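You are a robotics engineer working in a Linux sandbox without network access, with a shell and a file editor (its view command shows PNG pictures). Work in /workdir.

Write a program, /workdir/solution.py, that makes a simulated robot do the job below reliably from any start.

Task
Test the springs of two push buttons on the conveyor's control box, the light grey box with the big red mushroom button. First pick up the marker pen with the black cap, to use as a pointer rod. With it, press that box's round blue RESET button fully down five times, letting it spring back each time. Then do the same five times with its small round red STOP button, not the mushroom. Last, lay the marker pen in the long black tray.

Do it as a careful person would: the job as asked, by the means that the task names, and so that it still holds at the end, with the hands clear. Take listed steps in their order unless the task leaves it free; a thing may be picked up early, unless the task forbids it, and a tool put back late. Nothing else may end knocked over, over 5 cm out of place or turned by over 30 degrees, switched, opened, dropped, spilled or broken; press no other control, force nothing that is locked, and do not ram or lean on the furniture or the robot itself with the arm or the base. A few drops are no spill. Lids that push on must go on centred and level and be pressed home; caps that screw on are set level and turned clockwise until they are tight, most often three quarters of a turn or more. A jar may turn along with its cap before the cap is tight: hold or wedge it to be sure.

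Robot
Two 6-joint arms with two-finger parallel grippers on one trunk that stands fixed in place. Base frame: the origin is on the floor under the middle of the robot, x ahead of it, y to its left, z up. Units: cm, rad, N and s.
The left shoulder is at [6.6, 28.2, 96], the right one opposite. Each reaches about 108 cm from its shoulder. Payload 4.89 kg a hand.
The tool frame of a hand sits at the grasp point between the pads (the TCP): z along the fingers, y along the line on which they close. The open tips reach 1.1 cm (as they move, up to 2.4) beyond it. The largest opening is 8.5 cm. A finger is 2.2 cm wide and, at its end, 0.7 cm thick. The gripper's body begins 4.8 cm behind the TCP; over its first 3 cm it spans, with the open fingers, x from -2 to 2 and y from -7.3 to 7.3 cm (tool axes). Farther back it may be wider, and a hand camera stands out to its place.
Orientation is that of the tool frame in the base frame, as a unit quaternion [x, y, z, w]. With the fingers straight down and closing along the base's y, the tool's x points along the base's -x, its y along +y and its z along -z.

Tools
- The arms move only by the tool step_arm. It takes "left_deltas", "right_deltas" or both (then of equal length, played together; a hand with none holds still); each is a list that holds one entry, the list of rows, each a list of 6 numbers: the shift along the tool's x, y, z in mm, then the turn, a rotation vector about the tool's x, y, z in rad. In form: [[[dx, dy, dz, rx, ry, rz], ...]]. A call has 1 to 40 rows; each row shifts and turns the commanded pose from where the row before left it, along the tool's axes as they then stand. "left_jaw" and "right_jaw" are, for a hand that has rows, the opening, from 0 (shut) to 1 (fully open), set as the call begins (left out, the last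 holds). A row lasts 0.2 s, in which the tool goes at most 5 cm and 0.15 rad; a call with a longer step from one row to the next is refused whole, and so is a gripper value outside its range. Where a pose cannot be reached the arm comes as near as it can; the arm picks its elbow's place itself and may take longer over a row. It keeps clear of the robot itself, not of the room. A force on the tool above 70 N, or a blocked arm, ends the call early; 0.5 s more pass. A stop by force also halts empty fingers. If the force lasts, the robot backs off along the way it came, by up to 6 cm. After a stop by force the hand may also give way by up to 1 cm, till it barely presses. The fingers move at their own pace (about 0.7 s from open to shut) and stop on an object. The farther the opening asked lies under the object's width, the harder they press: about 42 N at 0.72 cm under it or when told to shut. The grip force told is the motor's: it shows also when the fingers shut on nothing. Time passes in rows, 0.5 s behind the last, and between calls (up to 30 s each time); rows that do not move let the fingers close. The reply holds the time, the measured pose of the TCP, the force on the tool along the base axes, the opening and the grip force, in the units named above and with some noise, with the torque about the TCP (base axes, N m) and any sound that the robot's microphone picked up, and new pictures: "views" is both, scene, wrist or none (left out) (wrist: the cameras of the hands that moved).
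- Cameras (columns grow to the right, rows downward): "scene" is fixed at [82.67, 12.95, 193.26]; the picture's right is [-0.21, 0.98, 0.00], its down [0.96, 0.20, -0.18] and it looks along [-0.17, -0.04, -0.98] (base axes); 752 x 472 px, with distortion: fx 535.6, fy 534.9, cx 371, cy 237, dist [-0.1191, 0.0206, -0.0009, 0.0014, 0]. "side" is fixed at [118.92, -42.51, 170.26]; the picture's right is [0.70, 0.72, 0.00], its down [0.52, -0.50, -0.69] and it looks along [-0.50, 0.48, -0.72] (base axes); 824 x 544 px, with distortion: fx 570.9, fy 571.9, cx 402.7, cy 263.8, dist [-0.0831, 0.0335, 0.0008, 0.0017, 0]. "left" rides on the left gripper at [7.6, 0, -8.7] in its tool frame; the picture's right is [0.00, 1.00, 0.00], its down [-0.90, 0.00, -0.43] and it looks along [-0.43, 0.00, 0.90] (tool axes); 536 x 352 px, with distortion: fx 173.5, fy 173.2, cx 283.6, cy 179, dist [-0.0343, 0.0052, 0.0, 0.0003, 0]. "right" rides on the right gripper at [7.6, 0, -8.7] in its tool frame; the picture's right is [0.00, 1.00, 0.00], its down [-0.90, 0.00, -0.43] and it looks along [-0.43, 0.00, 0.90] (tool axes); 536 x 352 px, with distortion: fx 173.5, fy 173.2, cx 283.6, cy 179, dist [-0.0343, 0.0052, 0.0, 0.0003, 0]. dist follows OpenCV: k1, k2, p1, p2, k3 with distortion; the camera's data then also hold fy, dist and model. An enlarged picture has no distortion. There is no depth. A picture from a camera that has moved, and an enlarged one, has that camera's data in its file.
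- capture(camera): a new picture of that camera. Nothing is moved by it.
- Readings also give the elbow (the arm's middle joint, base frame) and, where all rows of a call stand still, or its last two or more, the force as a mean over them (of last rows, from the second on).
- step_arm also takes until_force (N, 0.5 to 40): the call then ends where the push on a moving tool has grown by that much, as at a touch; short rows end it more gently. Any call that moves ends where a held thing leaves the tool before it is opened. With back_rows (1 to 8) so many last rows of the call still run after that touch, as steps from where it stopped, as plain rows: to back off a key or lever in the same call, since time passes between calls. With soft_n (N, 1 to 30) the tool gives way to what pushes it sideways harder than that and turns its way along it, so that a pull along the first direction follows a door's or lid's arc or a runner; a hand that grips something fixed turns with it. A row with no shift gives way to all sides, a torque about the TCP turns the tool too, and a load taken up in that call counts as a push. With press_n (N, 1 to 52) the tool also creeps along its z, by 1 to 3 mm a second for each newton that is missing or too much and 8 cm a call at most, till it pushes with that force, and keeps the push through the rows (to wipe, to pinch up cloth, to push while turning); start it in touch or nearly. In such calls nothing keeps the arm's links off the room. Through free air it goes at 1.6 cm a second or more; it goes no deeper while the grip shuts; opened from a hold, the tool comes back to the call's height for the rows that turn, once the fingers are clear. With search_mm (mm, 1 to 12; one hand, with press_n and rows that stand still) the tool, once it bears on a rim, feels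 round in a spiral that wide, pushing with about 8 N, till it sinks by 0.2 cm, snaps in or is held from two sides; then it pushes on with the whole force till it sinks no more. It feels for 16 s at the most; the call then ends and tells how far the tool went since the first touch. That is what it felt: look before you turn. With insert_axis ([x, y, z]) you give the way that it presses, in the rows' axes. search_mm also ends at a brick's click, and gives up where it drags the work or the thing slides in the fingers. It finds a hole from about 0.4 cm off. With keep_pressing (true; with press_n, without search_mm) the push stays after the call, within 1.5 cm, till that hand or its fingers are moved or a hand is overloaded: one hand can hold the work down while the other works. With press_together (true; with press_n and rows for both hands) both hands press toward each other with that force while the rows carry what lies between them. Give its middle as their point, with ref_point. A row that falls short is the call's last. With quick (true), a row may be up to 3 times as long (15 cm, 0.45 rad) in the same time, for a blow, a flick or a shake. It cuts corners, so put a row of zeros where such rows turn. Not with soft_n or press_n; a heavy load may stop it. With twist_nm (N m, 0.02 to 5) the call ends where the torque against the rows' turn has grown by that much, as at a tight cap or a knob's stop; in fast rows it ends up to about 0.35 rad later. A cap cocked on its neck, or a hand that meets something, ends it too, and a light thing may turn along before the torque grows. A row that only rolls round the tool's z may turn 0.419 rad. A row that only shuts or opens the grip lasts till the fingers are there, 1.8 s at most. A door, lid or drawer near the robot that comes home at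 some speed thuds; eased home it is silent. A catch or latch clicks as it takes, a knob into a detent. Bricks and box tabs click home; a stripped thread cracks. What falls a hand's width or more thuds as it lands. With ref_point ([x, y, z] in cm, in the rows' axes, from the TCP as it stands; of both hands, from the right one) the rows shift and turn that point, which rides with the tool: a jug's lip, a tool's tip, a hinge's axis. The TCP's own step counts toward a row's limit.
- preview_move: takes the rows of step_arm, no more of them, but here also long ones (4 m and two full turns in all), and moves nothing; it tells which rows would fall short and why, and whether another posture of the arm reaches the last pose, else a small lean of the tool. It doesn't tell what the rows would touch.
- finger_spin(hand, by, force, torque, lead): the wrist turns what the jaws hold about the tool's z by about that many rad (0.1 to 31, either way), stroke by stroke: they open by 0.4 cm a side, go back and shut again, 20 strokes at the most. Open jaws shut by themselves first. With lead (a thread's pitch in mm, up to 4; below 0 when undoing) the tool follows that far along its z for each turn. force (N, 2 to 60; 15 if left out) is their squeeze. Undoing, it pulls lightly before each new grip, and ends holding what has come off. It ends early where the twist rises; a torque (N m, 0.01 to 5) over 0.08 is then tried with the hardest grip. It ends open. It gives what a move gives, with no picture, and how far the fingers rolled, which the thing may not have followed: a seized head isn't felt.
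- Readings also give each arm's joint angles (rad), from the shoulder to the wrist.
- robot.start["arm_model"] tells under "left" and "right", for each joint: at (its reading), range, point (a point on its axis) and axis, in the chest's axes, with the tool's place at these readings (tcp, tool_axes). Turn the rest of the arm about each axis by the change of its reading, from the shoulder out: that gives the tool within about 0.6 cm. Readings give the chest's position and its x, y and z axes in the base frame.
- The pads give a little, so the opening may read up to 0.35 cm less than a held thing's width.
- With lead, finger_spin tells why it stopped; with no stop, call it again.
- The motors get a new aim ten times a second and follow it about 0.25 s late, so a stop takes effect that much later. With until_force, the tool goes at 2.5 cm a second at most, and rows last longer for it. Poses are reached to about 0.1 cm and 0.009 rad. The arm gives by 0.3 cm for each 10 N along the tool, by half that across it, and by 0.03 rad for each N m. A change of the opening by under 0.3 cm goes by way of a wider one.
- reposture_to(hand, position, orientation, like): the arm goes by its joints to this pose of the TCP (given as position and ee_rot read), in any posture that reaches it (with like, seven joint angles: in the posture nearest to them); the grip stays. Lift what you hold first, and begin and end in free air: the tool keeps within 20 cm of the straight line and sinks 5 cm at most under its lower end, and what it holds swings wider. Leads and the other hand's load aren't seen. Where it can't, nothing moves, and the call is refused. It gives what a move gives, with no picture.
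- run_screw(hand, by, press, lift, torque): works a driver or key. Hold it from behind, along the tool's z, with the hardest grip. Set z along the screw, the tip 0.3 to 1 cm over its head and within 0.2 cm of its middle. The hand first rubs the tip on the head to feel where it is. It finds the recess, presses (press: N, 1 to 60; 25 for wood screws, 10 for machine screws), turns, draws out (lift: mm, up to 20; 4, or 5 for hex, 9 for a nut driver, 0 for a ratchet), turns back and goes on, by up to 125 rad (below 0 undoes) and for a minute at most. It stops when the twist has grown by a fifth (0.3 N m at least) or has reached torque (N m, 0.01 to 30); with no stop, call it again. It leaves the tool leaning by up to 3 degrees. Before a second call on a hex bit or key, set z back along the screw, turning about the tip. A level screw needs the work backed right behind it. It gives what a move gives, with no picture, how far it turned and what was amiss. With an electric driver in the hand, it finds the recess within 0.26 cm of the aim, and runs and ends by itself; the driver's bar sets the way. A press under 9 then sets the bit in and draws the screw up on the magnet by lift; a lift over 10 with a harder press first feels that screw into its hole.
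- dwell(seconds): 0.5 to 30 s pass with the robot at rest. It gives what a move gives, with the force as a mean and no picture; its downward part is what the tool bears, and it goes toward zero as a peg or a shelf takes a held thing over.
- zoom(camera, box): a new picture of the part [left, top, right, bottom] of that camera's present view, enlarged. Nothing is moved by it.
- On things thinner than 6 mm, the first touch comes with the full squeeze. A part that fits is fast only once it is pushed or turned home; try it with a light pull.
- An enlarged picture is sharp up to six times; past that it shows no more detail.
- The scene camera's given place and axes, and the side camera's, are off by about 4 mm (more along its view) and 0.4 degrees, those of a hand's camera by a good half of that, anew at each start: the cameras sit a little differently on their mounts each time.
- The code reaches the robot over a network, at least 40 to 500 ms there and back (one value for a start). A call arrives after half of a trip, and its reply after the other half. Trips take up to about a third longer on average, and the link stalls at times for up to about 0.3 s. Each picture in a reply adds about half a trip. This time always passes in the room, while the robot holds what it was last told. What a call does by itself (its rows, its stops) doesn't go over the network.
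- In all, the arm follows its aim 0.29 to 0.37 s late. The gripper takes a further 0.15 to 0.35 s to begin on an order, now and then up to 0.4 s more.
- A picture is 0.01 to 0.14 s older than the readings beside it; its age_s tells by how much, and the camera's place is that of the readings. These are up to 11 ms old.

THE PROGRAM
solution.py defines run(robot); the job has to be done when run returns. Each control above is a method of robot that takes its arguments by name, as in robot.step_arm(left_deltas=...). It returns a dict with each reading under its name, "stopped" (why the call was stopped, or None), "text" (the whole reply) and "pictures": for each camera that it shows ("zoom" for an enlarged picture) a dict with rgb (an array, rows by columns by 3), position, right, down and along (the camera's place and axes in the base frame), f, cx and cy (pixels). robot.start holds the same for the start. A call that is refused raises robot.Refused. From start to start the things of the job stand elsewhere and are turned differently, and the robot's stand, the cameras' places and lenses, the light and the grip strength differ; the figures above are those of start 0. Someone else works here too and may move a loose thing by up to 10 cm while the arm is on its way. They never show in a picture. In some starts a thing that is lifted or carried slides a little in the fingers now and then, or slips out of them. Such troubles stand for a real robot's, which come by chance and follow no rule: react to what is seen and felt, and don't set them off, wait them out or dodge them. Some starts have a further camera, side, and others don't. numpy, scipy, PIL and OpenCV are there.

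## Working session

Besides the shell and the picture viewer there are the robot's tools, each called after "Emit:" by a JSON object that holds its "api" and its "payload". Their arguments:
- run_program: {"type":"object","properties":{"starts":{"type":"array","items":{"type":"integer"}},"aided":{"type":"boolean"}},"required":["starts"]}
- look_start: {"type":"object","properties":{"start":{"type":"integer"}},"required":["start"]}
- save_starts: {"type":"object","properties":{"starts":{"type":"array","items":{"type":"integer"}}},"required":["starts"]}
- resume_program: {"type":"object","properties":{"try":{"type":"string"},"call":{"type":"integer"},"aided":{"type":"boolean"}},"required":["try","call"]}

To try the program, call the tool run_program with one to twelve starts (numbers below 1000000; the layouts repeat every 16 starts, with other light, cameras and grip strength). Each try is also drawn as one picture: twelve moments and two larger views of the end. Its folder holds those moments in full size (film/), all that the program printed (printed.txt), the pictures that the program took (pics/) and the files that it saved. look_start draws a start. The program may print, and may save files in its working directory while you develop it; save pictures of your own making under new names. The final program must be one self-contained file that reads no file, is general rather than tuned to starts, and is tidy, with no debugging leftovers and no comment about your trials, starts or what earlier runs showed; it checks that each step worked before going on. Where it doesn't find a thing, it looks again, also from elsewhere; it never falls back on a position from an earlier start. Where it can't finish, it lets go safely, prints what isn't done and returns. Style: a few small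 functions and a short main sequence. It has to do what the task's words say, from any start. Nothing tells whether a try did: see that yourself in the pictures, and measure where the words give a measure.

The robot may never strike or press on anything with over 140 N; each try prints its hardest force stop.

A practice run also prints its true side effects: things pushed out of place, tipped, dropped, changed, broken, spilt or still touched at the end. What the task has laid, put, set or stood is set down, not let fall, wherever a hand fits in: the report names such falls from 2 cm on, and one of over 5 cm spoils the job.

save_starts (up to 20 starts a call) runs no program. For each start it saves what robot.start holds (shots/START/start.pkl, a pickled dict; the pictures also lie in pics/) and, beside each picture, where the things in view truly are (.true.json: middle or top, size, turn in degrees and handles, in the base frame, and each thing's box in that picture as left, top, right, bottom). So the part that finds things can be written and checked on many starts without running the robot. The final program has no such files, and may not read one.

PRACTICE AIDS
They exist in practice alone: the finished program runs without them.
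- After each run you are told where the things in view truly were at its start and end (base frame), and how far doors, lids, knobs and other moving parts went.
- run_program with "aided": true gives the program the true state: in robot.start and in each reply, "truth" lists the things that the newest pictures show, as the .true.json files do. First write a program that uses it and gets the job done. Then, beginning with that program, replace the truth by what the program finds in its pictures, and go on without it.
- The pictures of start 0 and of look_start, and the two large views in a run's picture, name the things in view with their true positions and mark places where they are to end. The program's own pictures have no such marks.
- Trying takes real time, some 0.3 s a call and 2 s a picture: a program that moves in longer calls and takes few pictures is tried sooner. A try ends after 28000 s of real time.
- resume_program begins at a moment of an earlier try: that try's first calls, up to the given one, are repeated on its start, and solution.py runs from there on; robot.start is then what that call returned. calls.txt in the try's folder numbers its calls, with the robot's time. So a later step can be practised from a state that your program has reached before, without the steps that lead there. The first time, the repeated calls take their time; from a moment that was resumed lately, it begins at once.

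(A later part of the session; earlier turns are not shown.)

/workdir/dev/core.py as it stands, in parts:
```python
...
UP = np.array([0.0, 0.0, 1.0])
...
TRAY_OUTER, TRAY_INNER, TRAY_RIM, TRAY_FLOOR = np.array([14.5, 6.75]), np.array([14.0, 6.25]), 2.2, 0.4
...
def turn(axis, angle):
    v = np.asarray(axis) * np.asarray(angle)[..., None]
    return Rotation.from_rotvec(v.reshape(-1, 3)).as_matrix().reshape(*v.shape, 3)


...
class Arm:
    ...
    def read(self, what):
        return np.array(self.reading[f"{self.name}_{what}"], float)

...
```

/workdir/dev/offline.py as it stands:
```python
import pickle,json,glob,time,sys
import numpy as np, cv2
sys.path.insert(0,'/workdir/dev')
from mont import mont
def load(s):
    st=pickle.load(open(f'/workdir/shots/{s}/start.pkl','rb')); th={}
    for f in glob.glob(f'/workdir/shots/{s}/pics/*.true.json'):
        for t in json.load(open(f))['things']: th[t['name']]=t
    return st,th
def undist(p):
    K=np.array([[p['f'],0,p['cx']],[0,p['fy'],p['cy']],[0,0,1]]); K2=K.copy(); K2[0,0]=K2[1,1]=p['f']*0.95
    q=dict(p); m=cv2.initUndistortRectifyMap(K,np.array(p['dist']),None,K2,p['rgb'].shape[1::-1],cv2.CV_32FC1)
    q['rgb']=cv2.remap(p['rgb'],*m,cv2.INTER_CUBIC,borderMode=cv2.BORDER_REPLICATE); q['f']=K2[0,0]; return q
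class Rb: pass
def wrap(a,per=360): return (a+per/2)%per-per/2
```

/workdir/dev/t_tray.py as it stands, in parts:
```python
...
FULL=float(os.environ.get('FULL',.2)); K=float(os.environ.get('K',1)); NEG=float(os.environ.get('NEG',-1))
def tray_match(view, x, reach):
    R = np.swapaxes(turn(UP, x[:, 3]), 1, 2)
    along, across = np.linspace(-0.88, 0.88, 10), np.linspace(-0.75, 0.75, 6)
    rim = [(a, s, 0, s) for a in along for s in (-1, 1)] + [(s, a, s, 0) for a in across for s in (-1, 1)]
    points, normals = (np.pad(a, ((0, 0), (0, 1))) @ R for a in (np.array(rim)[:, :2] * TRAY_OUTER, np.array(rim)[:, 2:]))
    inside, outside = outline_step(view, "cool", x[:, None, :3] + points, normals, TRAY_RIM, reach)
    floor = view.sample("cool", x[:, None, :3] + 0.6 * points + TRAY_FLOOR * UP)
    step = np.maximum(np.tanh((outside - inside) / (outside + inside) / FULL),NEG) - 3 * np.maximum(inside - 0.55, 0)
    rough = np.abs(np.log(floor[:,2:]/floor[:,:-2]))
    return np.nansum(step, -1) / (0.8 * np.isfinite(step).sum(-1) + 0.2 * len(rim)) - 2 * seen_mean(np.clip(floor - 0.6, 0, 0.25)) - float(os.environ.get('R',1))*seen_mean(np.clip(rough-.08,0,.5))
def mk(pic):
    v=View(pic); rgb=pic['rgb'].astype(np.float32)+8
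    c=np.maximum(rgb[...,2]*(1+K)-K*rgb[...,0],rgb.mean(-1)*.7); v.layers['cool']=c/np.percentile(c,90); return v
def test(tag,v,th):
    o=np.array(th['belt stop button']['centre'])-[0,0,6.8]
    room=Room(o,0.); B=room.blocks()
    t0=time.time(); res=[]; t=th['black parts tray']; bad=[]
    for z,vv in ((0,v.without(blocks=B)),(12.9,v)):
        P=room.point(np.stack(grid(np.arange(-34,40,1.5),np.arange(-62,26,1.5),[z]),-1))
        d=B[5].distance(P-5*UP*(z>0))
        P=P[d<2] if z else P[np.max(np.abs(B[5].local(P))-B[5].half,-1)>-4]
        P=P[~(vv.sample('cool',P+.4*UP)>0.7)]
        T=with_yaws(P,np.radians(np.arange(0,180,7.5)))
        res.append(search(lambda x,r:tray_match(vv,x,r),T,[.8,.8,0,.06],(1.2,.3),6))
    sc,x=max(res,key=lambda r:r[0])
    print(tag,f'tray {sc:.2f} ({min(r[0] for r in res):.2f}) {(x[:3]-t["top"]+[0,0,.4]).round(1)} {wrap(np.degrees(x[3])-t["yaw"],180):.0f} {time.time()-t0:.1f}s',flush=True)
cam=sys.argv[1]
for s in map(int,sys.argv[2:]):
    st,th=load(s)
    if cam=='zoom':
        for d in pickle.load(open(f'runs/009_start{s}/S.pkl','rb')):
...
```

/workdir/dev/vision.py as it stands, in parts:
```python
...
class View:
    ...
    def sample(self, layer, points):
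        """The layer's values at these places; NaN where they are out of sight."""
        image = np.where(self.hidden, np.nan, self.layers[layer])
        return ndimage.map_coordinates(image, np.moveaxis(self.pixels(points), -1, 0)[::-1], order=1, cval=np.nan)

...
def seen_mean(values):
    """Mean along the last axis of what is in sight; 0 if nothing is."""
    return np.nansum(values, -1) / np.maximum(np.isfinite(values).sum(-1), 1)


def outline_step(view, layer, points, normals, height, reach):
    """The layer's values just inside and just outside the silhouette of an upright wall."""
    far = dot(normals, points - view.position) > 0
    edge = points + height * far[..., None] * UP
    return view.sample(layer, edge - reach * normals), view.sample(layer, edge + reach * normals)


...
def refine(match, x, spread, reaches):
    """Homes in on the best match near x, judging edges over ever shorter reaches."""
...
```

View /tmp/m.png

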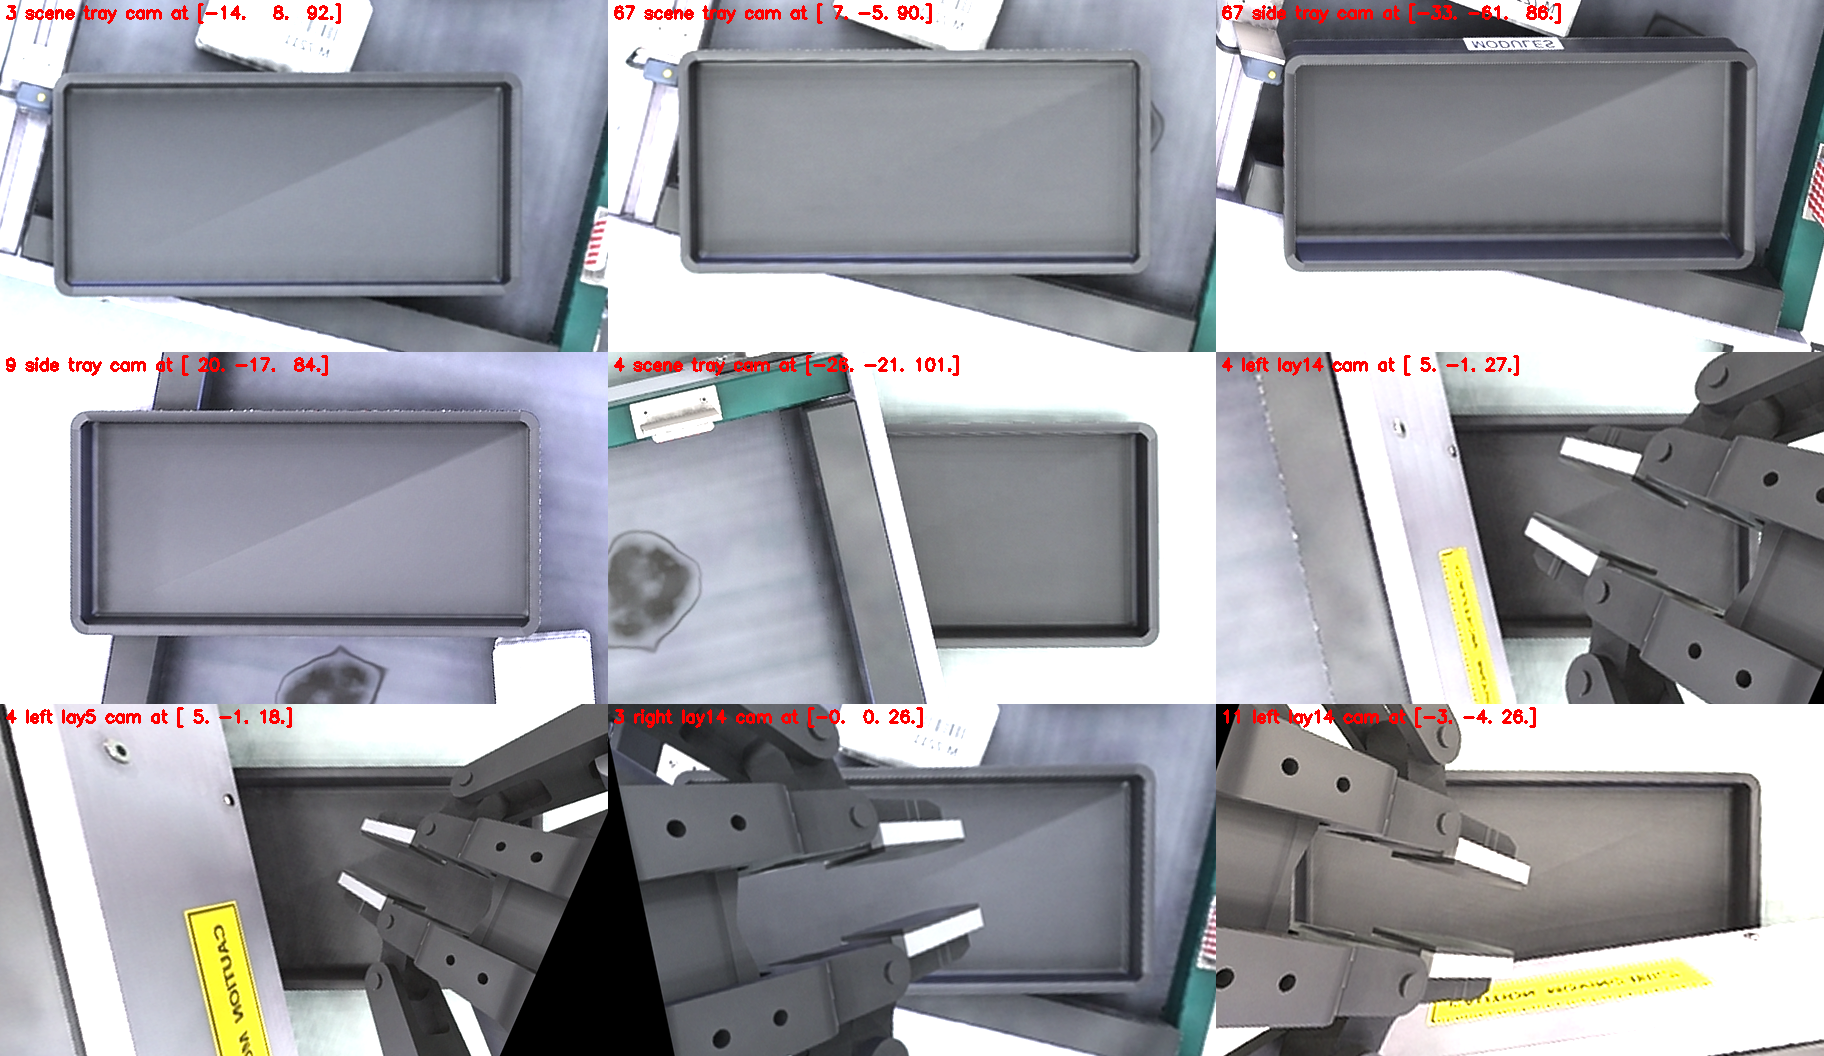

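```bash
cd /workdir && python - <<'E'
s=open('dev/t_tray.py').read()
a=s.index('def tray_match'); b=s.index('def mk(')
s=s[:a]+'''def tray_match(view, x, reach):
    along, across = np.linspace(-0.88, 0.88, 10), np.linspace(-0.75, 0.75, 6)
    rim = np.array([(a, s, 0, s) for a in along for s in (-1, 1)] + [(s, a, s, 0) for a in across for s in (-1, 1)])
    R = np.swapaxes(turn(UP, x[:, 3]), 1, 2)[:, :2]
    points, normals = x[:, None, :3] + rim[:, :2] * TRAY_OUTER @ R, rim[:, 2:] @ R

    def grey(inward, height):
        return view.sample("grey", points - inward * normals + height * UP)

    inside, outside = outline_step(view, "cool", points, normals, TRAY_RIM, reach)
    floor = grey(2.2, TRAY_FLOOR)
    fit = 0.6*contrast(outside, inside, FULL) - 3 * np.maximum(inside - 0.6, 0)
    if reach < 0.8:
        wall = np.minimum(grey(0.65, 1.4), grey(0, 1.4))
        fit += 0.4*np.nan_to_num(contrast(np.minimum(grey(0.2, TRAY_RIM), floor), wall, 0.1))
    rough = np.abs(np.log(floor[:,2:]/floor[:,:-2]))
    return np.nansum(fit, -1) / (0.8 * np.isfinite(fit).sum(-1) + 0.2 * len(rim)) - 2 * seen_mean(np.clip(floor - 0.6, 0, 0.25)) - float(os.environ.get('R',1))*seen_mean(np.clip(rough-.08,0,.5))
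def contrast(bright, dark, full):
    return np.tanh((bright - dark) / (bright + dark) / full)
def search(match, trials, spread, reaches, tries=0):
    random = np.random.default_rng(0)
    def scores(x, reach):
        return np.concatenate([match(part, reach) for part in np.array_split(x, len(x) // 3000 + 1)])
    x = trials[np.argsort(-scores(trials, reaches[0]))[:300]]
    for shrink, reach in zip(np.geomspace(1, 0.3, 6), np.geomspace(*reaches, 6)):
        family = x[:, None] + np.pad(random.normal(size=(len(x), 30, len(spread))), ((0, 0), (1, 0), (0, 0))) * spread * shrink
        score = scores(np.concatenate(family), reach).reshape(len(x), -1)
        x = family[np.arange(len(x)), score.argmax(1)][np.argsort(-score.max(1))[:int(len(x)*.6) + 1]]
    return refine(match, x[0], np.array(spread) * 0.3, (reaches[1], reaches[1]))
'''+s[b:]
s=s.replace("(1.2,.3),6","(1.0,.3),6").replace("[.8,.8,0,.06]","[.6,.6,0,.05]")
open('dev/t_tray.py','w').write(s)
E
export OMP_NUM_THREADS=1; python dev/t_tray.py zoom 3 9 25 67 4 11 > /tmp/a.txt & python dev/t_tray.py scene 3 19 35 51 67 9 25 41 57 73 0 1 2 4 12 13 15 > /tmp/b.txt; wait; cat /tmp/a.txt /tmp/b.txt
```

```text
3 scene wide tray 0.42 (0.18) [-0.8 -1.3  0.1] -1 4.3s
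3 scene tray tray 0.51 (0.20) [-0.8 -0.6  0.1] -0 4.0s
3 side tray tray 0.63 (0.14) [-0.3  0.5  0.1] 1 4.3s
3 right lay14 tray 0.56 (0.29) [ 0.4 -0.1  0.1] 0 4.3s
3 right lay5 tray 0.64 (0.25) [ 0.1 -0.3  0.1] -0 3.9s
9 scene wide tray 0.71 (0.33) [-0.2  0.5 -0. ] 0 3.5s
9 scene tray tray 0.76 (0.43) [-0.3  0.5  0. ] -0 4.4s
9 side tray tray 0.62 (0.38) [-0.2 -0.4  0. ] 0 4.4s
9 right lay14 tray 0.72 (0.31) [ 0.4 -0.  -0. ] -1 5.2s
9 right lay5 tray 0.76 (0.29) [ 0.5  0.  -0. ] -1 5.1s
25 scene wide tray 0.64 (0.35) [ 0.  -0.9 -0. ] -0 4.1s
25 scene tray tray 0.62 (0.35) [-0.1 -1.   0. ] -0 4.6s
25 side tray tray 0.70 (0.50) [-0.7  0.5 -0. ] 1 4.6s
25 right lay14 tray 0.74 (0.31) [ 0.  0. -0.] -0 4.7s
25 right lay5 tray 0.78 (0.29) [ 0.2  0.1 -0. ] -0 4.5s
67 scene wide tray 0.43 (0.09) [0.5 0.1 0.1] 0 3.2s
67 scene tray tray 0.50 (0.35) [0.8 0.1 0.1] -0 4.2s
67 side tray tray 0.60 (0.30) [ 1.6 -0.7  0.1] 1 3.2s
67 right lay14 tray 0.57 (0.20) [ 0.6 -0.4  0.1] 1 3.4s
67 right lay5 tray 0.65 (0.19) [ 0.4 -0.5  0.1] 0 3.2s
4 scene wide tray 0.74 (0.38) [-0.6 -0.7  0. ] -1 3.2s
4 scene tray tray 0.73 (0.39) [-0.6 -0.7  0. ] -0 3.6s
4 side tray tray 0.70 (0.37) [-0.2 -0.3 -0. ] -0 3.5s
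4 left lay14 tray 0.27 (0.24) [0.2 0.  0. ] 9 3.1s
4 left lay5 tray 0.40 (0.28) [-9.8 -1.5 -0. ] -2 3.0s
11 scene wide tray 0.78 (0.36) [-0.5  0.3  0. ] 1 2.8s
11 scene tray tray 0.79 (0.42) [-0.2  0.2  0. ] 1 4.0s
11 side tray tray 0.76 (0.25) [ 0.2 -0.4 -0. ] 1 3.6s
11 left lay14 tray 0.62 (0.20) [-0.1 -0.7 -0. ] 1 3.2s
11 left lay5 tray 0.65 (0.22) [-0.1 -0.5 -0. ] 1 2.8s
3 tray 0.44 (0.17) [-0.7 -0.7  0.1] -1 4.2s
19 tray 0.43 (0.31) [0.4 0.3 0.1] -2 3.6s
35 tray 0.42 (0.25) [1.  0.4 0.1] -0 4.0s
51 tray 0.49 (0.13) [ 0.6 -0.3  0.1] -0 3.3s
67 tray 0.40 (0.15) [ 1.  -0.1  0.1] -2 3.7s
9 tray 0.67 (0.33) [-0.3  0.4 -0. ] 0 4.0s
25 tray 0.58 (0.39) [-0.1 -0.8 -0. ] 0 4.2s
41 tray 0.62 (0.37) [-0.3 -0.1 -0. ] -0 3.8s
57 tray 0.68 (0.41) [-0.5  0.2 -0. ] 0 4.1s
73 tray 0.67 (0.31) [ 0.1 -0.2  0. ] -1 4.0s
0 tray 0.62 (0.27) [-0.2  0.5 -0. ] 1 3.3s
1 tray 0.67 (0.17) [ 0.5 -1.   0. ] 0 3.5s
2 tray 0.62 (0.30) [ 0.6 -0.2  0. ] -0 4.6s
4 tray 0.75 (0.35) [-0.7 -0.8  0. ] -1 3.6s
12 tray 0.64 (0.39) [-0.5  0.7 -0. ] -1 3.3s
13 tray 0.69 (0.41) [-0.9  0.1 -0. ] -1 4.0s
15 tray 0.62 (0.41) [-0.8 -0.2  0. ] 0 3.3s
```

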